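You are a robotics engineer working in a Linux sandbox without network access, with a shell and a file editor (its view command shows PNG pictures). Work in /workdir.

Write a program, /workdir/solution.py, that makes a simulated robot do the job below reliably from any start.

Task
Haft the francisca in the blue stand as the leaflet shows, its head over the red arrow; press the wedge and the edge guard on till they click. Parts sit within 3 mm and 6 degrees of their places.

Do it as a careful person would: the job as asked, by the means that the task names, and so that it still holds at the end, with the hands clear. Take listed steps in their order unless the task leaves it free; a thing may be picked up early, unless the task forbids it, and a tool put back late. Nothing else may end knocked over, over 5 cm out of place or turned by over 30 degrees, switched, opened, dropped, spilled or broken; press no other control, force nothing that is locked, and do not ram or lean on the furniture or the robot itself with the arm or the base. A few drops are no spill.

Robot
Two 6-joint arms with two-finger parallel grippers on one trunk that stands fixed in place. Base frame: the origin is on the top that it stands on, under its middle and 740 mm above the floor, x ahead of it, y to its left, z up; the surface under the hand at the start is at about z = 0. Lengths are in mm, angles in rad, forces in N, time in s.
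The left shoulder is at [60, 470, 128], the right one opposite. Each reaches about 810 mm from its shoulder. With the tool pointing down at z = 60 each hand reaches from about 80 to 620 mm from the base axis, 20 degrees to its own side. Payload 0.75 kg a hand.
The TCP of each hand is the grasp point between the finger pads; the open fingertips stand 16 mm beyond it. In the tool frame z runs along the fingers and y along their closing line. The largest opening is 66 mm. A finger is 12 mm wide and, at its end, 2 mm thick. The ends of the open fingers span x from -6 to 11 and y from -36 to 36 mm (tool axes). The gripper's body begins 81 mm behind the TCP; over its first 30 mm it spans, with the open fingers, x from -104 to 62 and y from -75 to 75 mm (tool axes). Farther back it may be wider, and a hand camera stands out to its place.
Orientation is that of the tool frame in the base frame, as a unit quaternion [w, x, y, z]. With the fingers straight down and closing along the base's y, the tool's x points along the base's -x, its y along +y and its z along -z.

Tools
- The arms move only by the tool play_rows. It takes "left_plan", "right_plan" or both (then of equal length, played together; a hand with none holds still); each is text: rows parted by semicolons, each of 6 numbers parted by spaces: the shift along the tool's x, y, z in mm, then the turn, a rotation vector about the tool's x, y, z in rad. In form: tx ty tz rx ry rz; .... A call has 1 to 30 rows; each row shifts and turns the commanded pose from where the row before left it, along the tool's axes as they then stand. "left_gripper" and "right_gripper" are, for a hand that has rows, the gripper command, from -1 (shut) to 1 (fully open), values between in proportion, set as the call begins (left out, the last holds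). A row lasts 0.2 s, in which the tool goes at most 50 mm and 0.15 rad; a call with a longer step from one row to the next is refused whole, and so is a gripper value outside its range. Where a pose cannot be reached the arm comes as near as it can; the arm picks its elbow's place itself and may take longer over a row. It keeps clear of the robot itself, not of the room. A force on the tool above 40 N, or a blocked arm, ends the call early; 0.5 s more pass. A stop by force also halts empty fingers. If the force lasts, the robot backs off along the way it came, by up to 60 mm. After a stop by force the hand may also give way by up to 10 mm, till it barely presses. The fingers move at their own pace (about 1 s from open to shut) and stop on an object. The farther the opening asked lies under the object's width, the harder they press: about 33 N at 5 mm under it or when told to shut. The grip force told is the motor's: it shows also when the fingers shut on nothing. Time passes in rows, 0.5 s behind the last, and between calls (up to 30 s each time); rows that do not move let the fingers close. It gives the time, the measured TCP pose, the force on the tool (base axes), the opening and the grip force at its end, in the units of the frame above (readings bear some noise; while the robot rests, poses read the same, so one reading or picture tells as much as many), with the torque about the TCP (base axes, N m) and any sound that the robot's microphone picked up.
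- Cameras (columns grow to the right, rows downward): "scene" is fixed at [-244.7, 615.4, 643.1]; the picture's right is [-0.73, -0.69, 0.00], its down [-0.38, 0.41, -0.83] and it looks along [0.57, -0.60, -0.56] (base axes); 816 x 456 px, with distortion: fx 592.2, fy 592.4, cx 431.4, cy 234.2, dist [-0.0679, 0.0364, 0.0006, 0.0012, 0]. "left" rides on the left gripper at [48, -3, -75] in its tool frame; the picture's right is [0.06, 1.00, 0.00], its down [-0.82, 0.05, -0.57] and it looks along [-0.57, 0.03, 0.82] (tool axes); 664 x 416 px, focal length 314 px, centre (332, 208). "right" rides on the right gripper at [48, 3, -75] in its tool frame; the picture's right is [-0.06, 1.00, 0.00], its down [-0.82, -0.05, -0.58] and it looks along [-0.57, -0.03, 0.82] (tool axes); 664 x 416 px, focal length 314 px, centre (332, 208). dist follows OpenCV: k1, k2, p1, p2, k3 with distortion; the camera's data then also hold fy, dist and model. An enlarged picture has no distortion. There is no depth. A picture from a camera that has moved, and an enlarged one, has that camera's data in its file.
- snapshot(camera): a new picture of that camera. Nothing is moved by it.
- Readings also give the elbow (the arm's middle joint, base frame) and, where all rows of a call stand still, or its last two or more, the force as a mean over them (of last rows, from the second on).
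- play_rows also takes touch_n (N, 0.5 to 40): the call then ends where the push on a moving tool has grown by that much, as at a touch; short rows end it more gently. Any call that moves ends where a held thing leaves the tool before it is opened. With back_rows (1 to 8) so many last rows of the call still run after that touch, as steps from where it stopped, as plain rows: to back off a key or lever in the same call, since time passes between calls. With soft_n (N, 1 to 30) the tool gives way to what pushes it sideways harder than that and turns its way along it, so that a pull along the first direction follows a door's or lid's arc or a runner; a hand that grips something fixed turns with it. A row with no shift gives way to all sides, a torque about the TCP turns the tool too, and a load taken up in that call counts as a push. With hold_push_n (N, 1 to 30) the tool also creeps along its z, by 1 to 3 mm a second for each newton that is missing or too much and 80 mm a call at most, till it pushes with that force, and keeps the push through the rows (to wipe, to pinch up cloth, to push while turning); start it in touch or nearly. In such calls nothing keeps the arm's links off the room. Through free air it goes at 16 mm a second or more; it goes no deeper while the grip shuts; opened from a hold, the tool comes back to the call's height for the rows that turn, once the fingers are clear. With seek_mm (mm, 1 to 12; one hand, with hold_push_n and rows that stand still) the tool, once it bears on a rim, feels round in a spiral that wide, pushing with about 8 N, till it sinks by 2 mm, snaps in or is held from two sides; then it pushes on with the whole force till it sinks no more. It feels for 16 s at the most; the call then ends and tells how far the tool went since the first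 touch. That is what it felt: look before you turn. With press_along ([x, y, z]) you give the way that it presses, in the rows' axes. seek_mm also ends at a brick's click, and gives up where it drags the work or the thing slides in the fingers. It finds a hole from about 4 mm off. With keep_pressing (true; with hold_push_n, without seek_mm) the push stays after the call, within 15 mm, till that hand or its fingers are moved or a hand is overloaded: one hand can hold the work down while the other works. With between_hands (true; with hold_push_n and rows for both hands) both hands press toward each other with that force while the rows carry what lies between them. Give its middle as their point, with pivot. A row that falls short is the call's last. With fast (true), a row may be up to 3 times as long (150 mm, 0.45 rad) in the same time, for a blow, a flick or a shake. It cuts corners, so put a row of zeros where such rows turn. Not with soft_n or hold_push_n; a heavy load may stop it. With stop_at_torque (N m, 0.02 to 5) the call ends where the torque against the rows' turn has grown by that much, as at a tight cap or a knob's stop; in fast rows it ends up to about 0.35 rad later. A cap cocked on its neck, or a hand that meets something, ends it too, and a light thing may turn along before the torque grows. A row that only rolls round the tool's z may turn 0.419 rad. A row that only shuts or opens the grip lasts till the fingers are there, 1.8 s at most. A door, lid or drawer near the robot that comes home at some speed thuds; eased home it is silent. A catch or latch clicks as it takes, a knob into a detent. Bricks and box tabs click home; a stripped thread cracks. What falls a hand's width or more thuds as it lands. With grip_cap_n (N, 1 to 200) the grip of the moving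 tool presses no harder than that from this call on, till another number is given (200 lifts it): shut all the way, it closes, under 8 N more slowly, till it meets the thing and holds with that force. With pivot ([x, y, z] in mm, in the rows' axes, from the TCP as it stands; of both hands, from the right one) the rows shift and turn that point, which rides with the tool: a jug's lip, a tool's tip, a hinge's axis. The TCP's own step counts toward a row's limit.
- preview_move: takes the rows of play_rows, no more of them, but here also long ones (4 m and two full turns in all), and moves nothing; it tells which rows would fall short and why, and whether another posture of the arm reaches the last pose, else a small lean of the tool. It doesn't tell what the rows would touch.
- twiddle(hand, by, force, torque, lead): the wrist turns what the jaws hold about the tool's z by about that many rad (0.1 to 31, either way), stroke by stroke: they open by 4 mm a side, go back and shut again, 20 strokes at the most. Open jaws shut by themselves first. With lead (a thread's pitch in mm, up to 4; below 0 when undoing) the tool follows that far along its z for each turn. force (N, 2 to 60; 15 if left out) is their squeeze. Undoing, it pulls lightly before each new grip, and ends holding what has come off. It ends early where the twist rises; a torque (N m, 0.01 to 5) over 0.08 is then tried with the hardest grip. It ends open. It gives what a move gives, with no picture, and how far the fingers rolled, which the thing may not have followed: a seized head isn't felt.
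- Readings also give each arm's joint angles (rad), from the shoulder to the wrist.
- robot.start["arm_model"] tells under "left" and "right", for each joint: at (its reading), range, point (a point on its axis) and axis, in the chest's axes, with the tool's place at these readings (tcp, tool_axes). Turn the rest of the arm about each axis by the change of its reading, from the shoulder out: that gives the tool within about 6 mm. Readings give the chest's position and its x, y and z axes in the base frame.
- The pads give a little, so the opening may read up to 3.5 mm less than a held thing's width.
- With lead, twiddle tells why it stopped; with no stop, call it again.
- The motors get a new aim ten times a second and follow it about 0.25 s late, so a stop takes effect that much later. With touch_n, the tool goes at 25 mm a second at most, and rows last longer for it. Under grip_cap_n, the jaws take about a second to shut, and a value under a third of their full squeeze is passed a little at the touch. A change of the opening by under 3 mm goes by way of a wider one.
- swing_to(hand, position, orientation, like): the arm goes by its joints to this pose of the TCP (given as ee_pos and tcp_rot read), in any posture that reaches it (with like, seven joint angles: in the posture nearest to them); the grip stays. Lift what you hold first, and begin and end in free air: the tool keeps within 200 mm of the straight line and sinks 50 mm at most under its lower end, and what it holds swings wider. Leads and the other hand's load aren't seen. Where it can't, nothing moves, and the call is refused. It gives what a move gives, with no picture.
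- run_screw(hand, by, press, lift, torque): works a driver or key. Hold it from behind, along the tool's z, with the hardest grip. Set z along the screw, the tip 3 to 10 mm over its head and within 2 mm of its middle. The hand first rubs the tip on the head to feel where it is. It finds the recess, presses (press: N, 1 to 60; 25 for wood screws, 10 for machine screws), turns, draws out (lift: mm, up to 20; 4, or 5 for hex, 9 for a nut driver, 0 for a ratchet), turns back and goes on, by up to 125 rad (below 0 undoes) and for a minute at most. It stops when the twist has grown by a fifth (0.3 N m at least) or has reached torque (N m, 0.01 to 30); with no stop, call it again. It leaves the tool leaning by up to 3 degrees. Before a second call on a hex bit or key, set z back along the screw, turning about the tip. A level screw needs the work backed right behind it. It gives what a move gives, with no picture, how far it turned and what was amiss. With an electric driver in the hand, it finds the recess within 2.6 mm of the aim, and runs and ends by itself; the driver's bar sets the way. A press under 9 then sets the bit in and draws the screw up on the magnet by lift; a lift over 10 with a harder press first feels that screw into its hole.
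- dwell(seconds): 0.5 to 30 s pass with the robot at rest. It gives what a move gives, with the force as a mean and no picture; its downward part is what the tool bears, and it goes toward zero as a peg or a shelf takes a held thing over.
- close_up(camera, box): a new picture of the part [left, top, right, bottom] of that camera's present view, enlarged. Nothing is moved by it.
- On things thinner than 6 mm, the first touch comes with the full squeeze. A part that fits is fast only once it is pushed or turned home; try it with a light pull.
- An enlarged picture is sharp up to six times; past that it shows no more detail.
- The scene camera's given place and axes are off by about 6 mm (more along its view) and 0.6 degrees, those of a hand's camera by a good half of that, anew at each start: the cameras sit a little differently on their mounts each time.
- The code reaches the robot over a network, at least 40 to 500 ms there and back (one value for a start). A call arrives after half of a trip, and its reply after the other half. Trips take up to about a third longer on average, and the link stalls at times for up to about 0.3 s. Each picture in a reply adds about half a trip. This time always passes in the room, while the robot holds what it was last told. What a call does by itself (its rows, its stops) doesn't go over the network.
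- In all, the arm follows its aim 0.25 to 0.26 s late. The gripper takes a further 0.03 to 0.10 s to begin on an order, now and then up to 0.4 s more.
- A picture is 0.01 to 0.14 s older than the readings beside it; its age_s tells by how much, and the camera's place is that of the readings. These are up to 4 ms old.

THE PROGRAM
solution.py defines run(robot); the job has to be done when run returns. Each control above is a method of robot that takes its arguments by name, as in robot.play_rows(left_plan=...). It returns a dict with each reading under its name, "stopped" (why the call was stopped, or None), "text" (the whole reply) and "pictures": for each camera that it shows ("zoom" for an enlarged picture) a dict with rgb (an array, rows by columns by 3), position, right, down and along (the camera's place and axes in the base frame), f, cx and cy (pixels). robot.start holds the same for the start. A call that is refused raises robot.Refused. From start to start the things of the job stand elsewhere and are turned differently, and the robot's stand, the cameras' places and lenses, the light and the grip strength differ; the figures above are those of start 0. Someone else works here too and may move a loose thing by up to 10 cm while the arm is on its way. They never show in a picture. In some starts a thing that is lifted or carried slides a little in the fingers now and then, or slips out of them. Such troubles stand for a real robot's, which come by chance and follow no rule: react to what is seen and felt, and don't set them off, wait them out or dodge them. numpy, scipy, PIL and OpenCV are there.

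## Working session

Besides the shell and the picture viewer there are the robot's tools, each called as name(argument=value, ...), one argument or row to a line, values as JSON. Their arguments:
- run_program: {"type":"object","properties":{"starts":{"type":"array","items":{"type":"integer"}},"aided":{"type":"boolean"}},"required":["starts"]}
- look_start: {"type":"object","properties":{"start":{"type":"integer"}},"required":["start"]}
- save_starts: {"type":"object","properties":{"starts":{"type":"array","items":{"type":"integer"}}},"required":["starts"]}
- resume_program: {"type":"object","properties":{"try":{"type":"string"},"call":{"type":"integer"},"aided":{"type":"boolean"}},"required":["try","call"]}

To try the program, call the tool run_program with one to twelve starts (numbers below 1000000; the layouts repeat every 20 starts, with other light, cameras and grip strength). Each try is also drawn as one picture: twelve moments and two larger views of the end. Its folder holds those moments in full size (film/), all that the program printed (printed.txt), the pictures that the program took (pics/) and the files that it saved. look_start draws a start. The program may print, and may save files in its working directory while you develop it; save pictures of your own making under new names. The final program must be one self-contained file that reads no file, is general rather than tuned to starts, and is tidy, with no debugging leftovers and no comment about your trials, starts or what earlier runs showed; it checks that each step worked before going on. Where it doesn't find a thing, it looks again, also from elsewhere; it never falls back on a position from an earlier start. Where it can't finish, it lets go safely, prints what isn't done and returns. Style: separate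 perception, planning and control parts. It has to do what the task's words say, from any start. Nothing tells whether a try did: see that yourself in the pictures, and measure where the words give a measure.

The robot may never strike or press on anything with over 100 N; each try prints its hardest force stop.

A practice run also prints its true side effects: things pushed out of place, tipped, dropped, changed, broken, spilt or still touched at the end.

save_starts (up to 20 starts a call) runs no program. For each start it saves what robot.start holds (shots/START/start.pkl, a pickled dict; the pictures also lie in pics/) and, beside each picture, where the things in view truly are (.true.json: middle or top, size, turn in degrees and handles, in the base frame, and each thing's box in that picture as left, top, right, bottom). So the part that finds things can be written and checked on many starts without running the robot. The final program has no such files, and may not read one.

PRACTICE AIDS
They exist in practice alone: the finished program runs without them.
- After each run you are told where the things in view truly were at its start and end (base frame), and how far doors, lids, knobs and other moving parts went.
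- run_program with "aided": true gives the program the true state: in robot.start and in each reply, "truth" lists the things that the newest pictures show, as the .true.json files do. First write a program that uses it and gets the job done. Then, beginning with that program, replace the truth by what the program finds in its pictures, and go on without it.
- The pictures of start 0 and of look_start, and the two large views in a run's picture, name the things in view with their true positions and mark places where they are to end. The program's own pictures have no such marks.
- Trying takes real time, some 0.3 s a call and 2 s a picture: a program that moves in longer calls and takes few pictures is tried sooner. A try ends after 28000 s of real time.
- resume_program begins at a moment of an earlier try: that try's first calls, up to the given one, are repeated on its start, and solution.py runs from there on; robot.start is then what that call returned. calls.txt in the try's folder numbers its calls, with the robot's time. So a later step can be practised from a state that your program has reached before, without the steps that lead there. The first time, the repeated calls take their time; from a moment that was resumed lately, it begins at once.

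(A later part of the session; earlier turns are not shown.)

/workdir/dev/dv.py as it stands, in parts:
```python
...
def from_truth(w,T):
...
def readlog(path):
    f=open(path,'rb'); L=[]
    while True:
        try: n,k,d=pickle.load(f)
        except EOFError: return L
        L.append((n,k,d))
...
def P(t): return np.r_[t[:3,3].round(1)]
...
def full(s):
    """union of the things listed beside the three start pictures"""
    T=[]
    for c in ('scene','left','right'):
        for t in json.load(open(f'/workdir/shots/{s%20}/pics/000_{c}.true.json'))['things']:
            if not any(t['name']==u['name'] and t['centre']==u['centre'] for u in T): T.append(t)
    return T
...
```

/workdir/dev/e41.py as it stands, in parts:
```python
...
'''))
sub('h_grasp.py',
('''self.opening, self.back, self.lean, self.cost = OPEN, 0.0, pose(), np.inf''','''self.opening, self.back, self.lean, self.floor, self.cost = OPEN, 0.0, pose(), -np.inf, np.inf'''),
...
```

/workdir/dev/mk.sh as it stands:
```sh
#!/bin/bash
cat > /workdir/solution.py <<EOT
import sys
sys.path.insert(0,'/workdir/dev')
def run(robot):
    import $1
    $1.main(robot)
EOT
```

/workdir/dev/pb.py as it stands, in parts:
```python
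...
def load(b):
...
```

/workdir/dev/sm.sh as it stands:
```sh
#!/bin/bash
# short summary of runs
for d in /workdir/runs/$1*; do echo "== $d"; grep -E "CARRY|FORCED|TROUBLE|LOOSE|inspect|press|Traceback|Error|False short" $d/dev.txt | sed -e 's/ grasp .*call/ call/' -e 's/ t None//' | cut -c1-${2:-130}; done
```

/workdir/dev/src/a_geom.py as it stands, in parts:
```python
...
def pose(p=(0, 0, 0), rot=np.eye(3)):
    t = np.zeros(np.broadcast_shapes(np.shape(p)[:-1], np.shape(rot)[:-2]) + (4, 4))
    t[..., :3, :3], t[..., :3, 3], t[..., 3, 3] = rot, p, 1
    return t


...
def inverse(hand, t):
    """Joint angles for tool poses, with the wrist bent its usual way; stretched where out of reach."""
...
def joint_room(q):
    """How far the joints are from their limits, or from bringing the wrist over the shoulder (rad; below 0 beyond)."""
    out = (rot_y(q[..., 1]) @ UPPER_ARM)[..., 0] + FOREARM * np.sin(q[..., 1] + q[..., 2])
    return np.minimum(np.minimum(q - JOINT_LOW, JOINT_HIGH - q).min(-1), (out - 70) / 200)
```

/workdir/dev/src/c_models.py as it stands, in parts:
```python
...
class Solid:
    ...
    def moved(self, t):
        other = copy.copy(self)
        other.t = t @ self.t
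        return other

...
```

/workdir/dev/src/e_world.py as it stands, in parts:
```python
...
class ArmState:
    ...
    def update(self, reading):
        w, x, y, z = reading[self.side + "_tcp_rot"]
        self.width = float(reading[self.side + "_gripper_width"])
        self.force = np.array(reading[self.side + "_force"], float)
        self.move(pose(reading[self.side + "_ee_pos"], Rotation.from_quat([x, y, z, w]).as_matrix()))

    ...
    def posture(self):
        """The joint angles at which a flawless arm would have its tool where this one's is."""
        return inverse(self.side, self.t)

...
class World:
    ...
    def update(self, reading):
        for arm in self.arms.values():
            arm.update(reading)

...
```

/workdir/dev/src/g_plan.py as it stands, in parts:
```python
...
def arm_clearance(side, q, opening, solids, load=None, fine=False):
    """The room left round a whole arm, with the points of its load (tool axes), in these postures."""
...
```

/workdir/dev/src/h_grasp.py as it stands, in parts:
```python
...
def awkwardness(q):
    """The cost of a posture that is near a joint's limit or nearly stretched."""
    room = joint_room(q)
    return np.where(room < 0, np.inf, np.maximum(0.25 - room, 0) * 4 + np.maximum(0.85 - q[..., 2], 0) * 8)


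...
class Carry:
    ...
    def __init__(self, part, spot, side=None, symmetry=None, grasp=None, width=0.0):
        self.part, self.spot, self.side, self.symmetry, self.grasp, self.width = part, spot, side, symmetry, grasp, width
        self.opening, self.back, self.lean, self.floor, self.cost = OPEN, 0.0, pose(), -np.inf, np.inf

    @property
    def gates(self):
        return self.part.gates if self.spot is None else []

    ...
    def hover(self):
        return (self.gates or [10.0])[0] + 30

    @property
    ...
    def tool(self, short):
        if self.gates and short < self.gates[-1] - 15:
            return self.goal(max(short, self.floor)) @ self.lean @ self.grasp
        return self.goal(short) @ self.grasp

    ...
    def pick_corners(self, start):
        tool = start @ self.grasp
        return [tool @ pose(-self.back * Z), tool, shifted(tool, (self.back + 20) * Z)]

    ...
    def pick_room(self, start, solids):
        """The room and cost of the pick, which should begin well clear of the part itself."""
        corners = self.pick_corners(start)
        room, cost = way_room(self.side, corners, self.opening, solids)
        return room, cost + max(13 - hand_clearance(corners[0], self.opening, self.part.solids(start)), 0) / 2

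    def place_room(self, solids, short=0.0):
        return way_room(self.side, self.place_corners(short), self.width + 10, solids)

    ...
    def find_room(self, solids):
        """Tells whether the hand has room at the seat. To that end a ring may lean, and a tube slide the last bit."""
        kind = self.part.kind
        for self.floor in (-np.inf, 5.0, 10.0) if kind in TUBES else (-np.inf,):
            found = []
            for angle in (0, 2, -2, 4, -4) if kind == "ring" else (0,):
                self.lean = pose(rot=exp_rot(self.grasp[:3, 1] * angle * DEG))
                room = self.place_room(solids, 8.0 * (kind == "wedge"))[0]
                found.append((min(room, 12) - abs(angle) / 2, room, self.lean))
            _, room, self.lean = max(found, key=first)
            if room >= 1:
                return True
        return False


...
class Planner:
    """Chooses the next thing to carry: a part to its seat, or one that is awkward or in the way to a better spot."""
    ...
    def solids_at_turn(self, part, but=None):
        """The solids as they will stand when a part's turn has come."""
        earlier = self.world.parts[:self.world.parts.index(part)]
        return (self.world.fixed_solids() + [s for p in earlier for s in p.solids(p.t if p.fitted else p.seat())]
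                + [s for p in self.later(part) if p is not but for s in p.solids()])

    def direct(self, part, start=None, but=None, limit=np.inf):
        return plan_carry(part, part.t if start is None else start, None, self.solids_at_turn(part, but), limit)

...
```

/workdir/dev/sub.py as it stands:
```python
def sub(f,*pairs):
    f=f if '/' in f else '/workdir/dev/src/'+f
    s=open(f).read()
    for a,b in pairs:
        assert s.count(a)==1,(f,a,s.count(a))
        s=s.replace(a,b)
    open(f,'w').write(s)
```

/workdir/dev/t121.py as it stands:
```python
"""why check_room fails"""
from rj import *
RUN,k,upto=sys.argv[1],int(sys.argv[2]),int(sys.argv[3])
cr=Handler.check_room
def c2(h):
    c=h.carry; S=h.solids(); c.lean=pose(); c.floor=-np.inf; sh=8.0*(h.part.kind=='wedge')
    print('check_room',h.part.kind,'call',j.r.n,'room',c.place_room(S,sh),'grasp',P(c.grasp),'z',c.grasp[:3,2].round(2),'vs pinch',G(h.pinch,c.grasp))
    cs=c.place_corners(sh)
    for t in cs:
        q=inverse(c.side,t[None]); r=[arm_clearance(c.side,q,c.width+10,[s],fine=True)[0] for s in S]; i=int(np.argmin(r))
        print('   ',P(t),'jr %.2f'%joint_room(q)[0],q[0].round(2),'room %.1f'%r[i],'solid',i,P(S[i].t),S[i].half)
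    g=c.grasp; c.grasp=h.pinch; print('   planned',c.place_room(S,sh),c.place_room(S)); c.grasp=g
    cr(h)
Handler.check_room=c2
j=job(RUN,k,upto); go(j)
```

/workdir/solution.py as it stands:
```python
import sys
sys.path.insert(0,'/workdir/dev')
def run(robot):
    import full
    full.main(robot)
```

```bash
cd /workdir/dev; cat > t123.py <<'EOF'
from dv import *
kinds=sys.argv[1].split(',')
for s in map(int,sys.argv[2:]):
    st=pickle.load(open(f'../shots/{s%20}/start.pkl','rb')); w=World(st,st['pictures']); from_truth(w,full(s)); pl=Planner(w)
    for p in w.parts:
        if p.kind not in kinds: continue
        c=pl.direct(p)
        if not c: print(s,p.kind,None); continue
        t=p.t@c.symmetry@c.grasp; q=inverse(c.side,np.array([t,c.pick_corners(p.t@c.symmetry)[2],c.tool(c.hover),c.tool(0)])); S=pl.solids_at_turn(p)
        print(s,p.kind,c.side,'cost %.1f w %.0f'%(c.cost,c.width),'grasp',P(c.grasp),'pitch %.0f'%(-np.arcsin(c.tool(0)[2,2])/DEG),'q2',q[:,2].round(2),'jr',joint_room(q).round(2),'pick %.1f/%.1f'%c.pick_room(p.t@c.symmetry,S),'place %.1f/%.1f'%c.place_room(S))
EOF
python t123.py wedge 1 2 14 19 18 0 15; python t123.py head 1 2 19; grep -n "SHOULDER =\|UPPER_ARM,\|UPPER_ARM =" src/*.py
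```

```text
1 wedge right cost 3.6 w 20 grasp [ 0.  -5.9 42.5] pitch 24 q2 [2.47 2.43 0.64 0.93] jr [0.19 0.47 0.09 0.38] pick 22.0/0.3 place 18.6/2.4
2 wedge right cost 5.0 w 6 grasp [11.1  0.  41.2] pitch 34 q2 [2.53 2.46 1.02 1.24] jr [0.37 0.44 0.44 0.54] pick 11.2/1.1 place 6.8/1.9
14 wedge right cost 1.0 w 20 grasp [ 0.  -0.7 43.4] pitch 34 q2 [2.61 2.53 0.87 1.12] jr [0.29 0.37 0.32 0.57] pick 30.0/0.0 place 20.1/0.0
19 wedge right cost 5.6 w 6 grasp [11.1  0.  41.2] pitch 34 q2 [2.37 2.3  0.78 1.05] jr [0.53 0.6  0.23 0.5 ] pick 11.2/1.1 place 6.8/2.5
18 wedge right cost 2.4 w 20 grasp [ 0.  -5.9 42.5] pitch 24 q2 [2.5  2.46 0.74 1.  ] jr [0.17 0.44 0.19 0.45] pick 22.0/0.3 place 18.6/1.1
0 wedge right cost 1.0 w 20 grasp [ 0.  -0.7 43.4] pitch 34 q2 [2.66 2.58 0.96 1.19] jr [0.24 0.32 0.41 0.64] pick 24.4/0.0 place 20.1/0.0
15 wedge left cost 5.6 w 6 grasp [-3.4  0.  49. ] pitch 55 q2 [1.   0.91 1.32 1.55] jr [0.35 0.36 0.73 0.89] pick 5.7/2.6 place 23.5/0.0
1 head right cost 1.4 w 12 grasp [52.1  0.  36.2] pitch 45 q2 [2.09 2.   1.01 1.34] jr [0.71 0.85 0.46 0.68] pick 30.0/0.4 place 30.0/0.0
2 head right cost 1.4 w 12 grasp [52.1  0.  36.2] pitch 45 q2 [2.23 2.13 0.97 1.31] jr [0.57 0.7  0.35 0.51] pick 30.0/0.4 place 30.0/0.0
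19 head right cost 2.5 w 12 grasp [55.9  0.  34.5] pitch 24 q2 [2.13 2.08 1.26 1.5 ] jr [0.43 0.67 0.61 0.48] pick 28.5/0.6 place 30.0/0.0
src/a_geom.py:124:SHOULDER = {"left": np.array([60.0, 470.0, 128.0]), "right": np.array([60.0, -470.0, 128.0])}
src/a_geom.py:125:UPPER_ARM, FOREARM, HAND_LENGTH = np.array([60.0, 0.0, 300.0]), 300.0, 199.7
```

```bash
cd /workdir/dev; python - <<'EOF'
from sub import sub
sub('h_grasp.py',
("np.maximum(0.85 - q[..., 2], 0) * 8)","np.maximum(0.8 - q[..., 2], 0) * 6)"),
("""        self.opening, self.back, self.lean, self.floor, self.cost = OPEN, 0.0, pose(), -np.inf, np.inf
""","""        self.opening, self.back, self.cost = OPEN, 0.0, np.inf
        self.lean, self.floor, self.headway = pose(), -np.inf, 30.0
"""),
("        return (self.gates or [10.0])[0] + 30\n","        return self.gates[0] + self.headway if self.gates else 40.0\n"),
("""        for self.floor in (-np.inf, 5.0, 10.0) if kind in TUBES else (-np.inf,):
""","""        for self.floor, self.headway in itertools.product((-np.inf, 5.0, 10.0)[:3 if kind in TUBES else 1], (30.0, 18.0)):
"""))
EOF
python t121.py 055_start241 9 338 | tail -2; python t121.py 055_start245 7 345| tail -2; python t121.py 055_start253 7 235| tail -2; python t123.py wedge 1 2 19 15 11 17;  cat /workdir/runs/055_start252/printed.txt; ./sm.sh 055_start252 | head -30
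```

```text
    [320.6  27.4 317.8] jr 0.22 [ 1.4   0.58  0.77 -1.06  1.54  1.31] room 30.0 solid 0 [ 300.    0. -200.] [1200. 1500.  200.]
   planned (np.float64(30.0), np.float64(1.417620305121039)) (np.float64(18.648644871354392), np.float64(1.417620305121039))
diverged at 338 snapshot play_rows
    [276.   -8.8 175.4] jr 0.50 [ 1.41  0.56  1.13 -0.79  1.58 -1.4 ] room 30.0 solid 0 [ 300.    0. -200.] [1200. 1500.  200.]
   planned (np.float64(19.904415212398842), np.float64(0.5137766389310616)) (np.float64(19.904415212398842), np.float64(0.5137766389310616))
1 wedge right cost 2.9 w 20 grasp [ 0.  -5.9 42.5] pitch 24 q2 [2.47 2.43 0.64 0.93] jr [0.19 0.47 0.09 0.38] pick 22.0/0.3 place 18.6/1.6
2 wedge right cost 4.8 w 6 grasp [10.3  0.  43.3] pitch 45 q2 [2.46 2.36 0.64 0.98] jr [0.36 0.47 0.09 0.35] pick 14.8/0.5 place 13.8/2.3
19 wedge right cost 5.2 w 6 grasp [11.1  0.  41.2] pitch 34 q2 [2.37 2.3  0.78 1.05] jr [0.53 0.6  0.23 0.5 ] pick 11.2/1.1 place 6.8/2.1
15 wedge left cost 5.6 w 6 grasp [-3.4  0.  49. ] pitch 55 q2 [1.   0.91 1.32 1.55] jr [0.35 0.36 0.73 0.89] pick 5.7/2.6 place 23.5/0.0
11 wedge right cost 4.8 w 6 grasp [10.3  0.  43.3] pitch 45 q2 [2.46 2.36 0.64 0.98] jr [0.36 0.47 0.09 0.35] pick 14.8/0.5 place 13.8/2.3
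17 wedge right cost 4.8 w 6 grasp [10.3  0.  43.3] pitch 45 q2 [2.46 2.36 0.64 0.98] jr [0.36 0.47 0.09 0.35] pick 14.8/0.5 place 13.8/2.3
The francisca is hafted.
calls 391 real 593 cpu 108
== /workdir/runs/055_start252
CARRY haft left cost 1.1 spot None w 30 open 52 back 50 call 48
  press 2 short -0.3 off 2.0 turn 0.7 [-0.2  5.1  7.2] []
  inspect True short 0.1 off 0.5 turn 0.5 twists [-0.2]
CARRY ring left cost 4.7 spot None w 30 open 52 back 50 call 85
  LOOSE short 165.9 off 3.4 turn 1.8 -> True short 156.5 off 1.2 turn 0.3
  press 2 short 0.4 off 2.1 turn 2.8 [-0.6  0.1  7. ] []
  inspect True short 0.2 off 0.4 turn 5.5 twists [-0.6 -4.7]
  press 3 short -0.3 off 1.4 turn 3.1 [-5.2 10.6 13.6] []
  inspect True short -0.4 off 0.6 turn 3.0 twists [-0.7 -2.6]
CARRY grip left cost 0.4 spot None w 37 open 59 back 50 call 151
  press 2 short 0.5 off 1.5 turn 0.9 [-0.1  1.4  9.4] []
  inspect True short 0.7 off 0.5 turn 0.4 twists [-1.5 -2.5  0.4]
CARRY ring left cost 3.1 spot None w 30 open 41 back 50 call 198
  press 2 short 0.2 off 2.0 turn 0.8 [ 1.  -0.1  6.8] []
  inspect True short -0.1 off 0.1 turn 2.5 twists [-1.  -2.6  0.6 -0.9]
CARRY collar left cost 0.4 spot None w 25 open 47 back 50 call 241
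  press 2 short -0.5 off 2.3 turn 0.9 [ 1.9 -2.5  6. ] []
  inspect True short -0.1 off 0.7 turn 1.2 twists [-0.1 -2.6  0.3 -1.5 -0.5]
CARRY head right cost 0.8 spot None w 12 open 34 back 50 call 275
  press 2 short 0.7 off 3.1 turn 1.2 [2.9 3.6 5.7] []
  inspect True short 0.2 off 1.0 turn 1.9 twists [-0.4 -2.6  0.4 -0.9 -0.1  1. ]
CARRY wedge right cost 1.4 spot None w 20 open 42 back 50 call 320
  press 3 short -1.4 off 0.5 turn 0.6 [ 1.5 -2.8  6.9] ['snap']
  inspect True short -0.7 off 0.1 turn 0.3 twists [-0.  -2.6  0.4 -0.9 -0.3  0.3  0.3]
CARRY guard right cost 0.0 spot None w 15 open 37 back 50 call 349
  press 2 short -3.8 off 1.4 turn 0.5 [-4.5 -7.2  0. ] ['snap', 'snap']
  inspect True short 0.6 off 0.6 turn 1.5 twists [-0.4 -2.5  0.4 -0.9 -0.4  1.4 -0.3 -0.5]
```

```bash
cd /workdir/dev; cat src/k_control.py; grep -n "LEAFLET_SOLIDS" -A3 src/c_models.py; ls t*.py | tr '\n' ' '; head -1 t1[01]*.py | grep -v "^$" | paste - - | cut -c1-150
```

```text
# ======================================================================================
# Control
# ======================================================================================

class Trouble(Exception):
    """A step did not work."""


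class Joints:
    """How far each soft joint's aim has to lie from the angle that is wanted of it."""

    SAG = np.array([0, 0.62, 0.6, 0.8, 0.36, 0]) * DEG / 300
    LOAD = np.array([0, 0.51, 0.5, 1.6, 1.3, 0]) * DEG / 300
    FRICTION = np.array([0.3, 0.12, 0.17, 0.12, 0.12, 0.31]) * DEG
    WEIGHT = {"head": 1.0, "haft": 0.25}

    def __init__(self, state):
        self.state, self.bias, self.drag, self.lead = state, np.zeros(6), np.zeros(6), np.zeros(6)

    def aim(self, q, lead):
        """The aim for angles q, with lead (-1 to 1) the way in which each joint is to overcome its friction."""
        side, held = self.state.side, self.state.held
        _, fore, tool = arm_frames(side, q)
        slopes = jacobian(side, q)
        elbow, wrist = (slopes[2] + cross(slopes[3:].T, point - tool[:3, 3])[:, 2]
                        for point in (fore[:3, 3], tool[:3, 3] - HAND_LENGTH * tool[:3, 2]))
        lever = np.r_[0, 0.6 * wrist[1:3] + 0.4 * slopes[2, 1:3] + [0.35 * elbow[1], 0], slopes[2, 3:]]
        sag = self.SAG * lever + self.LOAD * slopes[2] * (self.WEIGHT.get(held.kind, 0) if held else 0)
        return q + sag + self.bias + lead * np.maximum(self.FRICTION + 0.5 * np.abs(sag) + self.drag, 0)

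    def aims(self, path):
        keep = np.exp(-np.abs(path[-1] - self.state.q).max() / 0.5)
        self.bias, self.drag, at, aims = self.bias * keep, self.drag * keep, self.state.q, []
        for q in path:
            moves = (np.abs(q - at) > 0.08 * DEG) | ((q - at) * self.lead > 0)
            self.lead, at = np.where(moves, np.sign(q - at), 0), np.where(moves, q, at)
            aims.append(self.aim(at, self.lead))
        return aims

    def learn(self, wanted):
        short = np.abs(self.lead) * np.clip(wanted - self.state.q, -DEG, DEG)
        self.bias += 0.5 * short
        self.drag += 0.3 * short * self.lead


class Arm:
    """Drives one arm so that its tool truly gets where it is sent."""

    def __init__(self, robot, world, side):
        self.robot, self.world, self.side, self.state = robot, world, side, world.arms[side]
        self.joints = Joints(self.state)
        self.aim, self.aim_known = self.joints.aim(self.state.q, 0), False

    def note(self, reply):
        self.world.update(reply)
        self.world.sounds += re.findall(r"[a-z]+", str(reply.get("heard") or ""))
        return reply

    def anchor(self):
        """Tells the robot the commanded pose outright, which a stop leaves known only roughly."""
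        if not self.aim_known:
            t, q = forward(self.side, self.aim), self.aim
            x, y, z, w = Rotation.from_matrix(t[:3, :3]).as_quat()
            with contextlib.suppress(self.robot.Refused):
                self.note(self.robot.swing_to(hand=self.side, position=t[:3, 3].tolist(), orientation=[w, x, y, z],
                                              like=[*q[:2].tolist(), 0.0, *q[2:].tolist()]))
                self.aim_known = True

    def play(self, aims, speed):
        """Sends joint aims as rows of at most this length."""
        dense = np.vstack([joint_line(a, b, 0.01)[1:] for a, b in zip([self.aim, *aims], aims)])
        tools = forward(self.side, np.vstack([self.aim, dense]))
        shifts = np.linalg.norm(np.diff(tools[:, :3, 3], axis=0), axis=1)
        turns = Rotation.from_matrix(np.swapaxes(tools[:-1, :3, :3], 1, 2) @ tools[1:, :3, :3]).magnitude()
        way = np.cumsum(np.maximum(shifts / speed, turns / min(0.11, speed / 250)))
        marks = np.unique(np.r_[np.searchsorted(way, np.arange(1, way[-1])), len(way) - 1])
        marks = np.r_[marks, marks[-1], marks[-1]]
        for k in range(0, len(marks), 30):
            q = np.vstack([self.aim, dense[marks[k:k + 30]]])
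            t = forward(self.side, q)
            rows = ";".join(" ".join("%.5f" % v for v in gap(a, b)) for a, b in zip(t, t[1:]))
            reply = self.note(self.robot.play_rows(**{self.side + "_plan": rows}))
            self.aim = q[-1]
            if reply["stopped"] or "out of reach" in reply["text"]:
                self.aim, self.aim_known = self.joints.aim(self.state.q, 0), False
                raise Trouble("the %s arm was stopped: %s" % (self.side, reply["stopped"] or "out of reach"))
            if self.state.held and self.state.width < SHUT:
                raise Trouble("the %s has slipped out of the fingers" % self.state.held.kind)

    def follow(self, tools, speed, free=True):
        """Takes the tool through true poses. In free air the joints' ways are learnt from where it ends."""
        path = self.state.calibration.joints(np.asarray(tools))
        self.play(self.joints.aims(path), speed)
        if free:
            self.joints.learn(path[-1])

    def go(self, t, speed=15.0, free=True):
        """Moves the tool straight to t."""
        self.follow(line(self.state.t, t)[1:], speed, free)

    def settle(self, t, mm=1.0, tries=3):
        """Corrects the tool's pose till it is this near to t."""
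        for _ in range(tries):
            shift, turn = distance(self.state.t, t)
            if shift > mm or turn > mm * DEG:
                self.go(t, 8.0)

    def relax(self):
        """Leaves the arm where it is, pressing on nothing."""
        self.joints.lead = np.zeros(6)
        self.play([self.joints.aim(self.state.q, 0)], 8.0)

    def grip(self, opening):
        command = float(np.clip(2 * opening / OPEN - 1, -1, 1))
        self.note(self.robot.play_rows(**{self.side + "_plan": "0 0 0 0 0 0", self.side + "_gripper": command}))

    def obstacles(self):
        """What the arm must keep clear of. Space where unseen things may lie does not count while the arm is in it."""
        state, world = self.state, self.world
        entered = [solid for solid in world.unknown if arm_clearance(self.side, state.posture[None], state.width, [solid]) < 0]
        return [solid for solid in world.solids([state.held]) if solid not in entered] + world.arms[OTHER[self.side]].solids()

    def route(self, t):
        state, held = self.state, self.state.held
        load = apply(held.node.t, PART_POINTS[held.kind]) if held else None
        return Router(self.side, state.width, self.obstacles(), load).route(state.posture, inverse(self.side, t))

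    def travel(self, *goals):
        """Takes the tool to the first of the goals to which there is a clear way."""
        q = next((q for q in map(self.route, goals) if q is not None), None)
        if q is None:
            raise Trouble("the %s arm finds no clear way" % self.side)
        self.anchor()
        self.follow(forward(self.side, q[1:]), 22.0 if self.state.held else 36.0)

    def park(self, place=PARKS[0]):
        if distance(self.state.t, park_tool(self.side, *place))[0] > 60:
            self.travel(park_tool(self.side, *place))
        if self.state.width < OPEN - 5 and not self.state.held:
            self.grip(OPEN)


def make_room(arms, side):
    """Gets the other arm out of this one's way, if need be by parking this one first."""
    try:
        arms[OTHER[side]].park()
    except Trouble:
        arms[side].park()
        arms[OTHER[side]].park()
153:LEAFLET_SOLIDS = [Solid(-211, 211, 0, 40, -7, 294, place=PANEL), Solid(-211, 211, -60, 97, 0, 60),
154-                  Solid(-211, 211, 20, 97, 0, 200)]
155-
156-TABLE = Solid(-900, 1500, -1500, 1500, -400, 0)
t1.py t10.py t100.py t101.py t102.py t103.py t104.py t105.py t106.py t107.py t108.py t109.py t11.py t110.py t111.py t112.py t113.py t114.py t12.py t120.py t121.py t122.py t123.py t13.py t14.py t15.py t16.py t17.py t18.py t19.py t2.py t20.py t21.py t22.py t23.py t24.py t25.py t26.py t27.py t28.py t29.py t3.py t30.py t31.py t32.py t4.py t40.py t41.py t42.py t43.py t44.py t45.py t46.py t5.py t50.py t51.py t52.py t53.py t54.py t6.py t60.py t61.py t62.py t63.py t64.py t65.py t66.py t67.py t68.py t69.py t7.py t70.py t71.py t72.py t73.py t74.py t75.py t8.py t80.py t81.py t82.py t83.py t84.py t85.py t86.py t87.py t88.py t89.py t9.py t90.py t91.py t92.py t93.py t94.py t95.py t96.py t97.py t98.py t99.py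 ==> t10.py <==	from lib import *
==> t100.py <==	import glob,re,sys,collections
==> t101.py <==	import glob,re
==> t102.py <==	from dv import *
==> t103.py <==	from dv import *
==> t104.py <==	from rj import *
==> t105.py <==	from rj import *
==> t106.py <==	from rj import *
==> t107.py <==	import glob,re,sys,collections,numpy as np
==> t108.py <==	"""how often a dropped part next to an obstacle cannot be picked"""
==> t109.py <==	from rj import *
==> t11.py <==	from t10 import *
==> t110.py <==	from rj import *
==> t111.py <==	from rj import *
==> t112.py <==	from rj import *
==> t113.py <==	from dv import *
==> t114.py <==	import glob,re,sys
```

```bash
cd /workdir/dev; cat > t124.py <<'EOF'
"""when things moved (truth)"""
from dv import *
for run in sorted(glob.glob(f'/workdir/runs/{sys.argv[1]}*')):
    L=readlog(run+'/log.pkl'); last=None; out=[]
    for n,(m,k,d) in (L.items() if isinstance(L,dict) else enumerate(L)):
        for t in (d or {}).get('truth',[]) or []:
            if sys.argv[2] in t['name']:
                c=np.array(t['centre'])
                if last is None or np.abs(c-last).max()>0.15: out.append((n,c.round(1).tolist(),t['yaw'])); last=c
    print(run[-12:],out)
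EOF
python t124.py 055 leaflet; ./mk.sh full; cat drop.json miss.json 2>/dev/null
```

```text
055_start241 [(0, [614.0, 290.0, 133.0], -90.0)]
055_start242 [(0, [517.0, 294.0, 133.0], -93.0)]
055_start245 [(0, [595.0, 277.0, 133.0], -90.0)]
055_start252 [(0, [496.0, 347.0, 133.0], -89.0), (163, [497.0, 348.0, 133.0], -89.0)]
055_start253 [(0, [541.0, 230.0, 133.0], -86.0)]
055_start257 [(0, [542.0, 405.0, 133.0], -91.0)]
055_start258 [(0, [554.0, 250.0, 133.0], -90.0)]
055_start259 [(0, [546.0, 380.0, 133.0], -92.0)]
```

```bash
cd /workdir/dev; cat > t125.py <<'EOF'
"""least room between the arms (as read) and the leaflet per call"""
from dv import *
run=glob.glob(f'/workdir/runs/{sys.argv[1]}*')[0]; L=readlog(run+'/log.pkl')
k,n,w,*_=pickle.load(open(sorted(glob.glob(run+'/state*.pkl'))[-1],'rb')); S=[s.moved(w.leaflet.t) for s in LEAFLET_SOLIDS]
for n in range(1,int(sys.argv[2])):
    m,k,d=L[n]
    if 'left_ee_pos' not in d: continue
    w.update(d); seen=[t['centre'] for t in d.get('truth',[]) or [] if 'leaflet' in t['name']]
    r={h:float(arm_clearance(h,a.posture[None],a.width,S)[0]) for h,a in w.arms.items()}
    if min(r.values())<25: print(n,m,{h:round(v) for h,v in r.items()},P(w.arms['left'].t),seen,d['left_force'])
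EOF
python t125.py 055_start252 175; sed -n '/CARRY grip/,/take/p' /workdir/runs/055_start252/dev.txt | cut -c1-150
```

```text
162 play_rows {'left': 19, 'right': 30} [376.7 243.3  38.8] [[496.0, 347.0, 133.0]] [-4.3, 2.7, 3.3]
163 play_rows {'left': 19, 'right': 30} [377.2 243.3  38.6] [[497.0, 348.0, 133.0]] [-4.4, 3.7, 2.2]
CARRY grip left cost 0.4 spot None w 37 open 59 back 50 grasp [-0.6 -2.1  4. ] call 151 t None
  travel right [ 425. -405.  351.] err 0.9 call 152
  travel left [416. 241. 132.] err 1.7 call 154
   fit 16 grip [0.61] E[0.6 1.8 3.3] y1 t56/56 L 0.86 arm 1.3/0.1
  travel left [343. 243.  76.] err 2.3 call 156
   fit 17 grip [0.77] E[-0.1  2.2  2.4] y1 t56/56 L 1.08 arm 0.7/0.1
   fit 18 grip [0.73] E[-0.1  2.1  2.5] y1 t56/56 L 1.05 arm 0.2/0.0
  take [ 0.6  0.4  0.5  0.1 -0.1 -0.3] width 35.3
```

run_program(
  starts=[257,274,275,276,261,262,279,271],
  aided=true,
)

```text
start 257: the program ran to its end; ended at 709 s after 393 calls; force stops 0; side effects: none; picture: runs/056_start257/film.png
truly, at the start (base frame, mm): short hickory haft middle [195.0, 54.0, 25.0], turned 0.0 degrees; brass grip ring middle [85.0, 136.0, 7.0], turned 163.0 degrees; leather grip middle [471.0, 25.0, 45.0], turned -91.0 degrees; brass grip ring middle [310.0, 297.0, 17.0], turned -62.0 degrees; copper collar middle [83.0, 245.0, 14.0], turned -19.0 degrees; blunt francisca head middle [350.0, -224.0, 73.0], turned 91.0 degrees; walnut wedge middle [265.0, -175.0, 32.0], turned -90.0 degrees; red leather edge guard middle [157.0, -257.0, 14.0], turned 134.0 degrees; leaflet middle [542.0, 405.0, 133.0], turned -91.0 degrees
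truly, at the end (base frame, mm): short hickory haft middle [315.0, 78.0, 112.0], turned 90.0 degrees; brass grip ring middle [315.0, 77.0, 135.0], turned 88.0 degrees; leather grip middle [315.0, 79.0, 83.0], turned -91.0 degrees; brass grip ring middle [315.0, 79.0, 31.0], turned -88.0 degrees; copper collar middle [315.0, 76.0, 205.0], turned 91.0 degrees; blunt francisca head middle [315.0, 26.0, 257.0], turned 95.0 degrees; walnut wedge middle [315.0, 75.0, 265.0], turned -91.0 degrees; red leather edge guard middle [315.0, -41.0, 254.0], turned -88.0 degrees; leaflet middle [542.0, 405.0, 133.0], turned -91.0 degrees
The francisca is hafted.
calls 393 real 637 cpu 121

start 274: the program ran to its end; ended at 694 s after 391 calls; force stops 0; side effects: none; picture: runs/056_start274/film.png
truly, at the start (base frame, mm): short hickory haft middle [245.0, -46.0, 25.0], turned 0.0 degrees; brass grip ring middle [191.0, 198.0, 7.0], turned -63.0 degrees; leather grip middle [474.0, 0.0, 45.0], turned -58.0 degrees; brass grip ring middle [358.0, 381.0, 7.0], turned -45.0 degrees; copper collar middle [494.0, -95.0, 14.0], turned 24.0 degrees; blunt francisca head middle [400.0, -324.0, 73.0], turned 91.0 degrees; walnut wedge middle [314.0, -275.0, 32.0], turned -90.0 degrees; red leather edge guard middle [374.0, -192.0, 14.0], turned 174.0 degrees; leaflet middle [597.0, 252.0, 133.0], turned -88.0 degrees
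truly, at the end (base frame, mm): short hickory haft middle [365.0, -22.0, 112.0], turned 90.0 degrees; brass grip ring middle [365.0, -22.0, 135.0], turned -90.0 degrees; leather grip middle [365.0, -22.0, 83.0], turned -89.0 degrees; brass grip ring middle [365.0, -21.0, 31.0], turned -90.0 degrees; copper collar middle [366.0, -24.0, 205.0], turned -90.0 degrees; blunt francisca head middle [365.0, -74.0, 257.0], turned 88.0 degrees; walnut wedge middle [365.0, -25.0, 265.0], turned -93.0 degrees; red leather edge guard middle [364.0, -141.0, 254.0], turned 91.0 degrees; leaflet middle [597.0, 252.0, 133.0], turned -88.0 degrees
The francisca is hafted.
calls 391 real 622 cpu 117

start 275: the program ran to its end; ended at 963 s after 491 calls; force stops 0; side effects: none; picture: runs/056_start275/film.png
truly, at the start (base frame, mm): short hickory haft middle [145.0, 54.0, 25.0], turned 0.0 degrees; brass grip ring middle [12.0, 293.0, 7.0], turned 109.0 degrees; leather grip middle [307.0, 72.0, 53.0], turned 50.0 degrees; brass grip ring middle [316.0, 174.0, 7.0], turned 97.0 degrees; copper collar middle [204.0, 95.0, 19.0], turned -142.0 degrees; blunt francisca head middle [300.0, -224.0, 73.0], turned 91.0 degrees; red leather edge guard middle [420.0, -78.0, 14.0], turned -65.0 degrees; leaflet middle [481.0, 216.0, 133.0], turned -86.0 degrees
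truly, at the end (base frame, mm): short hickory haft middle [265.0, 80.0, 112.0], turned 90.0 degrees; brass grip ring middle [265.0, 80.0, 135.0], turned -86.0 degrees; leather grip middle [265.0, 80.0, 83.0], turned 91.0 degrees; brass grip ring middle [265.0, 80.0, 31.0], turned 91.0 degrees; copper collar middle [265.0, 80.0, 205.0], turned 91.0 degrees; blunt francisca head middle [409.0, -433.0, 41.0], turned 1.0 degrees; walnut wedge middle [444.0, -252.0, 2.0], turned -134.0 degrees; red leather edge guard middle [420.0, -78.0, 14.0], turned -65.0 degrees; leaflet middle [481.0, 216.0, 133.0], turned -86.0 degrees
Trouble: the head does not lie in the fingers as it should
Trouble: the head does not lie in the fingers as it should
Trouble: the head does not lie in the fingers as it should
Trouble: the head does not lie in the fingers as it should
Trouble: the head does not lie in the fingers as it should
Not done: head, wedge, guard
calls 491 real 749 cpu 147

start 276: the program ran to its end; ended at 969 s after 495 calls; force stops 0; side effects: none; picture: runs/056_start276/film.png
truly, at the start (base frame, mm): short hickory haft middle [95.0, -46.0, 25.0], turned 0.0 degrees; brass grip ring middle [318.0, -5.0, 7.0], turned 105.0 degrees; leather grip middle [196.0, 389.0, 15.0], turned 174.0 degrees; brass grip ring middle [172.0, 64.0, 7.0], turned 58.0 degrees; copper collar middle [136.0, -117.0, 12.0], turned -88.0 degrees; blunt francisca head middle [250.0, -324.0, 73.0], turned 91.0 degrees; walnut wedge middle [164.0, -275.0, 32.0], turned -90.0 degrees; red leather edge guard middle [397.0, -88.0, 14.0], turned -66.0 degrees; leaflet middle [430.0, 292.0, 133.0], turned -81.0 degrees
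truly, at the end (base frame, mm): short hickory haft middle [215.0, -22.0, 112.0], turned -90.0 degrees; brass grip ring middle [215.0, -21.0, 31.0], turned 91.0 degrees; leather grip middle [215.0, -22.0, 83.0], turned -88.0 degrees; brass grip ring middle [215.0, -23.0, 135.0], turned 90.0 degrees; copper collar middle [215.0, -24.0, 205.0], turned -88.0 degrees; blunt francisca head middle [216.0, -74.0, 257.0], turned 96.0 degrees; walnut wedge middle [215.0, -25.0, 265.0], turned 91.0 degrees; red leather edge guard middle [217.0, -141.0, 254.0], turned -104.0 degrees; leaflet middle [430.0, 292.0, 133.0], turned -81.0 degrees
Trouble: the right arm was stopped: stopped in row 8 (right hand): the held thing left the tool; the commanded pose is now the measured one
The francisca is hafted.
calls 495 real 823 cpu 202

start 261: the program ran to its end; ended at 885 s after 420 calls; force stops 0; side effects: none; picture: runs/056_start261/film.png
truly, at the start (base frame, mm): short hickory haft middle [245.0, 4.0, 25.0], turned 0.0 degrees; brass grip ring middle [486.0, 27.0, 7.0], turned 13.0 degrees; leather grip middle [311.0, 241.0, 55.0], turned -40.0 degrees; brass grip ring middle [473.0, 345.0, 7.0], turned 144.0 degrees; copper collar middle [417.0, 129.0, 14.0], turned 43.0 degrees; blunt francisca head middle [400.0, -274.0, 73.0], turned 91.0 degrees; walnut wedge middle [314.0, -225.0, 32.0], turned -90.0 degrees; red leather edge guard middle [442.0, -46.0, 19.0], turned -24.0 degrees; leaflet middle [614.0, 290.0, 133.0], turned -90.0 degrees
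truly, at the end (base frame, mm): short hickory haft middle [364.0, 28.0, 112.0], turned 91.0 degrees; brass grip ring middle [364.0, 29.0, 31.0], turned -89.0 degrees; leather grip middle [365.0, 28.0, 83.0], turned -90.0 degrees; brass grip ring middle [364.0, 28.0, 135.0], turned 93.0 degrees; copper collar middle [364.0, 26.0, 205.0], turned 91.0 degrees; blunt francisca head middle [365.0, -24.0, 257.0], turned 88.0 degrees; walnut wedge middle [364.0, 26.0, 265.0], turned -91.0 degrees; red leather edge guard middle [367.0, -91.0, 254.0], turned 87.0 degrees; leaflet middle [614.0, 290.0, 133.0], turned -90.0 degrees
The francisca is hafted.
calls 420 real 690 cpu 132

start 262: the program ran to its end; ended at 820 s after 406 calls; force stops 0; side effects: none; picture: runs/056_start262/film.png
truly, at the start (base frame, mm): short hickory haft middle [195.0, 54.0, 25.0], turned 0.0 degrees; brass grip ring middle [213.0, 253.0, 7.0], turned 121.0 degrees; leather grip middle [319.0, 168.0, 19.0], turned -33.0 degrees; brass grip ring middle [254.0, 89.0, 12.0], turned -11.0 degrees; copper collar middle [267.0, 36.0, 22.0], turned 34.0 degrees; blunt francisca head middle [350.0, -224.0, 73.0], turned 91.0 degrees; walnut wedge middle [265.0, -175.0, 32.0], turned -90.0 degrees; red leather edge guard middle [147.0, -265.0, 14.0], turned 86.0 degrees; leaflet middle [517.0, 294.0, 133.0], turned -93.0 degrees
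truly, at the end (base frame, mm): short hickory haft middle [315.0, 78.0, 112.0], turned 90.0 degrees; brass grip ring middle [315.0, 79.0, 31.0], turned 92.0 degrees; leather grip middle [315.0, 78.0, 83.0], turned -90.0 degrees; brass grip ring middle [315.0, 77.0, 135.0], turned 93.0 degrees; copper collar middle [315.0, 76.0, 205.0], turned -89.0 degrees; blunt francisca head middle [315.0, 26.0, 257.0], turned 88.0 degrees; walnut wedge middle [315.0, 75.0, 265.0], turned -89.0 degrees; red leather edge guard middle [315.0, -41.0, 254.0], turned -86.0 degrees; leaflet middle [517.0, 294.0, 133.0], turned -93.0 degrees
Trouble: the left arm was stopped: stopped in row 10 (left hand): the held thing left the tool; the commanded pose is now the measured one
The francisca is hafted.
calls 406 real 656 cpu 122

start 279: the program ran to its end; ended at 746 s after 429 calls; force stops 0; side effects: none; picture: runs/056_start279/film.png
truly, at the start (base frame, mm): short hickory haft middle [245.0, 54.0, 25.0], turned 0.0 degrees; brass grip ring middle [529.0, -10.0, 7.0], turned 50.0 degrees; leather grip middle [322.0, 231.0, 55.0], turned -155.0 degrees; brass grip ring middle [139.0, 289.0, 7.0], turned -80.0 degrees; copper collar middle [187.0, 113.0, 14.0], turned 95.0 degrees; blunt francisca head middle [400.0, -224.0, 73.0], turned 91.0 degrees; walnut wedge middle [315.0, -175.0, 32.0], turned -90.0 degrees; red leather edge guard middle [246.0, -295.0, 8.0], turned 113.0 degrees; leaflet middle [546.0, 380.0, 133.0], turned -92.0 degrees
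truly, at the end (base frame, mm): short hickory haft middle [365.0, 78.0, 112.0], turned 90.0 degrees; brass grip ring middle [365.0, 78.0, 135.0], turned 89.0 degrees; leather grip middle [365.0, 78.0, 83.0], turned 91.0 degrees; brass grip ring middle [365.0, 79.0, 31.0], turned 92.0 degrees; copper collar middle [365.0, 76.0, 205.0], turned 91.0 degrees; blunt francisca head middle [365.0, 26.0, 257.0], turned 87.0 degrees; walnut wedge middle [365.0, 75.0, 265.0], turned -89.0 degrees; red leather edge guard middle [365.0, -41.0, 254.0], turned -82.0 degrees; leaflet middle [546.0, 380.0, 133.0], turned -92.0 degrees
Trouble: no hand can take the guard from where it lies
The francisca is hafted.
calls 429 real 681 cpu 141

start 271: the program ran to its end; ended at 796 s after 430 calls; force stops 0; side effects: none; picture: runs/056_start271/film.png
truly, at the start (base frame, mm): short hickory haft middle [195.0, 54.0, 25.0], turned 0.0 degrees; brass grip ring middle [382.0, 276.0, 17.0], turned 21.0 degrees; leather grip middle [229.0, 102.0, 36.0], turned 83.0 degrees; brass grip ring middle [481.0, 66.0, 7.0], turned 80.0 degrees; copper collar middle [399.0, -66.0, 14.0], turned 162.0 degrees; blunt francisca head middle [350.0, -224.0, 73.0], turned 91.0 degrees; walnut wedge middle [265.0, -175.0, 32.0], turned -90.0 degrees; red leather edge guard middle [89.0, 1.0, 14.0], turned -106.0 degrees; leaflet middle [564.0, 340.0, 133.0], turned -90.0 degrees
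truly, at the end (base frame, mm): short hickory haft middle [315.0, 78.0, 112.0], turned 90.0 degrees; brass grip ring middle [315.0, 79.0, 31.0], turned -87.0 degrees; leather grip middle [315.0, 78.0, 83.0], turned 89.0 degrees; brass grip ring middle [315.0, 77.0, 135.0], turned 89.0 degrees; copper collar middle [316.0, 76.0, 205.0], turned 91.0 degrees; blunt francisca head middle [316.0, 26.0, 257.0], turned 95.0 degrees; walnut wedge middle [315.0, 75.0, 265.0], turned -91.0 degrees; red leather edge guard middle [316.0, -41.0, 254.0], turned 89.0 degrees; leaflet middle [564.0, 340.0, 133.0], turned -90.0 degrees
The francisca is hafted.
calls 430 real 660 cpu 125
```

```bash
cd /workdir/dev; ./sm.sh 056_start275 170; sed -n '/CARRY head/,$p' /workdir/runs/056_start275/dev.txt | cut -c1-200 | head -90
```

```text
== /workdir/runs/056_start275
  !! TROUBLE the right arm finds no clear way call 32
CARRY wedge right cost 2.7 spot [ 424.8 -244.8    3.5] w 20 open 42 back 50 call 45
  press 2 short -0.6 off 0.8 turn 0.5 [ 5.9  0.  10.2] []
CARRY haft left cost 0.8 spot None w 30 open 52 back 50 call 71
  press 3 short -3.3 off 1.7 turn 0.7 [-2.4  3.5  9.9] []
  inspect True short -0.1 off 0.8 turn 0.6 twists [0.2]
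CARRY ring left cost 4.4 spot None w 37 open 48 back 50 call 108
  press 3 short -1.7 off 1.0 turn 2.8 [-9.6 13.9 15.7] []
  inspect True short -0.1 off 0.8 turn 2.6 twists [0.3 2. ]
CARRY grip left cost 2.8 spot None w 30 open 52 back 50 call 164
  press 2 short -0.6 off 2.7 turn 0.8 [0.6 0.4 8.4] []
  inspect True short 0.5 off 0.6 turn 0.5 twists [0.3 2.1 0.1]
CARRY ring left cost 4.3 spot None w 34 open 56 back 50 call 212
  press 2 short -0.1 off 1.1 turn 0.7 [-0.7 -0.2  7.8] []
  inspect True short 0.3 off 0.2 turn 6.0 twists [-0.1  2.1 -0.4  5.6]
  press 3 short -0.2 off 1.7 turn 1.3 [-1.2  2.8 11.2] []
  inspect True short 0.2 off 0.3 turn 5.9 twists [ 0.3  2.1 -0.1  5.6]
  press 4 short -0.5 off 3.6 turn 1.7 [-3.1  1.2 13.2] []
  inspect True short 0.5 off 0.2 turn 6.6 twists [-0.3  2.1 -0.2  6.4]
  press 5 short -0.7 off 4.2 turn 2.3 [-4.   5.7 16.3] []
  inspect True short 0.8 off 0.3 turn 5.9 twists [-0.2  2.1 -0.1  5.5]
CARRY collar left cost 1.3 spot None w 25 open 47 back 50 call 311
  press 2 short -0.5 off 2.0 turn 0.8 [ 0.8 -1.2  7.2] []
  inspect True short -1.9 off 0.5 turn 0.6 twists [ 0.1  2.1  0.2  5.6 -0.4]
CARRY head right cost 1.1 spot None w 12 open 34 back 50 call 349
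  !! TROUBLE the head does not lie in the fingers as it should call 363
  press 3 short -1.5 off 1.2 turn 0.7 [-4.   1.3 11.9] []
CARRY head right cost 0.0 spot [ 370.8 -420.     2.2] w 12 open 34 back 50 call 377
  press 2 short -0.7 off 1.2 turn 0.4 [-4.4  0.4  9.9] []
CARRY head right cost 2.5 spot None w 12 open 34 back 50 call 397
  !! TROUBLE the head does not lie in the fingers as it should call 408
  press 3 short -2.0 off 5.5 turn 1.6 [-1.4 -0.6 13.6] []
CARRY head right cost 2.6 spot None w 12 open 34 back 50 call 419
  !! TROUBLE the head does not lie in the fingers as it should call 430
  press 3 short -2.0 off 6.2 turn 1.8 [-4.2 -0.7 13.2] []
CARRY head right cost 4.1 spot None w 12 open 34 back 50 call 441
  !! TROUBLE the head does not lie in the fingers as it should call 454
  press 3 short -1.7 off 5.6 turn 1.7 [-2.6 -1.5 11.8] []
CARRY head right cost 5.6 spot None w 12 open 34 back 50 call 465
  !! TROUBLE the head does not lie in the fingers as it should call 478
  press 3 short -1.8 off 5.2 turn 1.6 [-5.1 -2.2 14. ] []
CARRY head right cost 1.1 spot None w 12 open 34 back 50 grasp [48.   0.  32.6] call 349 t None
  travel left [424. 409. 348.] err 3.8 call 350
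  travel right [ 297. -259.  106.] err 3.4 call 354
   fit 47 head [0.82] E[-0.8 -4.5  0.2] y-2 t0/91 L 1.01 arm 1.0/0.4
   fit 48 head [0.82] E[-0.1 -4.5 -0.4] y-2 t1/91 L 1.00 arm 0.9/0.4
  take [ 0.2  0.4  0.3 -0.   0.2 -0.5] width 15.2
   hold 49 0.74 [-8.  -0.1 38.2  0.6 58.5  0.6] 15.1 E[-0.1 -4.3  0.2] y-0 t59/149
  !! TROUBLE the head does not lie in the fingers as it should call 363
  travel right [ 423. -402.   86.] err 3.2 call 366
   hold 50 0.55 [-8.3  0.4 11.4  0.1 20.4 -0.6] 15.2 E[-3.5 -7.3 -1.2] y-3 t21/110
  travel right [ 401. -422.   90.] err 3.2 call 368
   hold 51 0.62 [-1.7 -0.4  1.5 -0.5  2.5  0.2] 15.2 E[-4.2 -6.2 -0.6] y-17 t2/92
  press 3 short -1.5 off 1.2 turn 0.7 [-4.   1.3 11.9] []
   fit 52 head [0.6] E[-3.2 -6.1 -0.2] y-1 t0/90 L 0.74 arm 1.2/0.1
STATE 8 call 377
CARRY head right cost 0.0 spot [ 370.8 -420.     2.2] w 12 open 34 back 50 grasp [47.1  0.  30.6] call 377 t None
  travel right [ 400. -430.   82.] err 0.6 call 379
   fit 53 head [0.68] E[-3.3 -6.1  0.2] y-1 t0/90 L 0.90 arm 0.1/0.1
   fit 54 head [0.62] E[-3.1 -6.1  0. ] y-1 t0/90 L 0.84 arm 0.1/0.1
  take [-0.4 -0.7  0.6  0.   0.3  0.2] width 14.6
   hold 55 0.8 [ 0.6 -1.1 -0.2 -0.4  0.4 -0.3] 14.6 E[-4.1 -6.7 -0.4] y83 t1/90
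  travel right [ 416. -421.   76.] err 4.1 call 389
   hold 56 0.78 [-0.1  0.2  0.3  0.4 -0.3  0.2] 14.6 E[-4.3 -6.8  0.7] y-26 t1/89
  press 2 short -0.7 off 1.2 turn 0.4 [-4.4  0.4  9.9] []
   fit 57 head [0.68] E[-4.  -6.9  0.1] y-1 t0/90 L 0.89 arm 0.4/0.1
STATE 9 call 397
CARRY head right cost 2.5 spot None w 12 open 34 back 50 grasp [48.   0.  32.6] call 397 t None
  travel right [ 447. -421.   76.] err 2.3 call 399
   fit 58 head [0.66] E[-4.  -7.   0.2] y-1 t1/90 L 0.82 arm 0.4/0.3
   fit 59 head [0.61] E[-4.3 -6.9  0.5] y-1 t1/90 L 0.76 arm 0.2/0.2
  take [ 0.3  0.4 -0.7 -0.1 -0.1 -0.1] width 15.1
   hold 60 0.74 [-10.2   0.5  22.3   0.9  36.9   0.2] 15.1 E[-4.9 -6.7 -1.2] y-0 t36/125
  !! TROUBLE the head does not lie in the fingers as it should call 408
  travel right [ 390. -443.   89.] err 4.2 call 410
   hold 61 0.75 [-9.1 -0.2 13.9 -0.6 21.9 -0.3] 15.1 E[-5.  -6.6 -0. ] y-3 t21/111
  press 3 short -2.0 off 5.5 turn 1.6 [-1.4 -0.6 13.6] []
   fit 62 head [0.73] E[-5.3 -7.3 -0.1] y-2 t0/90 L 0.92 arm 1.7/0.5
STATE 10 call 419
CARRY head right cost 2.6 spot None w 12 open 34 back 50 grasp [48.   0.  32.6] call 419 t None
  travel right [ 429. -439.   76.] err 1.3 call 421
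   fit 63 head [0.58] E[-3.5 -6.5  0. ] y-2 t1/90 L 0.73 arm 1.0/0.3
   fit 64 head [0.59] E[-3.2 -6.8  0.4] y-2 t1/90 L 0.75 arm 0.1/0.2
  take [ 0.2 -0.4  0.1 -0.1  0.1  0.1] width 14.9
   hold 65 0.71 [-9.9  0.1 22.5  0.9 36.6 -0.3] 14.8 E[-4.1 -6.3  0.3] y-0 t36/125
  !! TROUBLE the head does not lie in the fingers as it should call 430
  travel right [ 390. -441.   87.] err 3.1 call 432
   hold 66 0.78 [-8.9 -0.3 13.4 -0.5 22.5 -0.2] 14.8 E[-4.3 -6.6 -0.4] y-3 t22/112
  press 3 short -2.0 off 6.2 turn 1.8 [-4.2 -0.7 13.2] []
   fit 67 head [0.71] E[-6.1 -6.7 -0.1] y-1 t0/90 L 0.89 arm 1.7/0.4
STATE 11 call 441
CARRY head right cost 4.1 spot None w 12 open 34 back 50 grasp [48.   0.  32.6] call 441 t None
  travel right [ 429. -440.   75.] err 2.6 call 443
   fit 68 head [0.64] E[-4.3 -6.2 -0.1] y-1 t1/90 L 0.78 arm 0.7/0.2
   fit 69 head [0.59] E[-4.2 -6.3  0.3] y-1 t1/90 L 0.74 arm 0.2/0.2
  take [ 0.4  0.1  0.1  0.1  0.1 -0.1] width 15.2
   hold 70 0.77 [-10.    0.1  21.9   0.6  37.    0.1] 15.1 E[-4.5 -6.7 -0.3] y-1 t36/125
  !! TROUBLE the head does not lie in the fingers as it should call 454
  travel right [ 390. -441.   88.] err 3.1 call 456
   hold 71 0.76 [-8.9 -0.3 13.7 -0.6 22.2 -0.1] 15.2 E[-4.4 -6.8 -0.6] y-3 t22/112
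  press 3 short -1.7 off 5.6 turn 1.7 [-2.6 -1.5 11.8] []
   fit 72 head [0.73] E[-5.9 -6.3 -0.1] y-1 t0/90 L 0.89 arm 1.6/0.4
STATE 12 call 465
CARRY head right cost 5.6 spot None w 12 open 34 back 50 grasp [48.   0.  32.6] call 465 t None
  travel right [ 428. -440.   75.] err 2.2 call 467
   fit 73 head [0.64] E[-3.9 -6.2  0. ] y-1 t1/90 L 0.79 arm 0.6/0.2
   fit 74 head [0.61] E[-3.7 -6.4  0.2] y-1 t1/90 L 0.75 arm 0.3/0.1
  take [ 0.3 -0.5  1.  -0.1  0.3  0.2] width 15.4
   hold 75 0.75 [-10.2   0.   22.8   0.9  37.8  -0.4] 15.3 E[-4.4 -6.3 -0.5] y-2 t37/126
  !! TROUBLE the head does not lie in the fingers as it should call 478
  travel right [ 388. -441.   87.] err 3.1 call 480
   hold 76 0.77 [-9.2 -0.2 14.3 -0.6 23.2 -0.2] 15.3 E[-4.6 -6.7  0.3] y-4 t23/113
  press 3 short -1.8 off 5.2 turn 1.6 [-5.1 -2.2 14. ] []
   fit 77 head [0.69] E[-5.7 -6.5 -0.1] y-1 t0/90 L 0.85 arm 1.7/0.4
  travel right [ 422. -407.  351.] err 3.1 call 490
```

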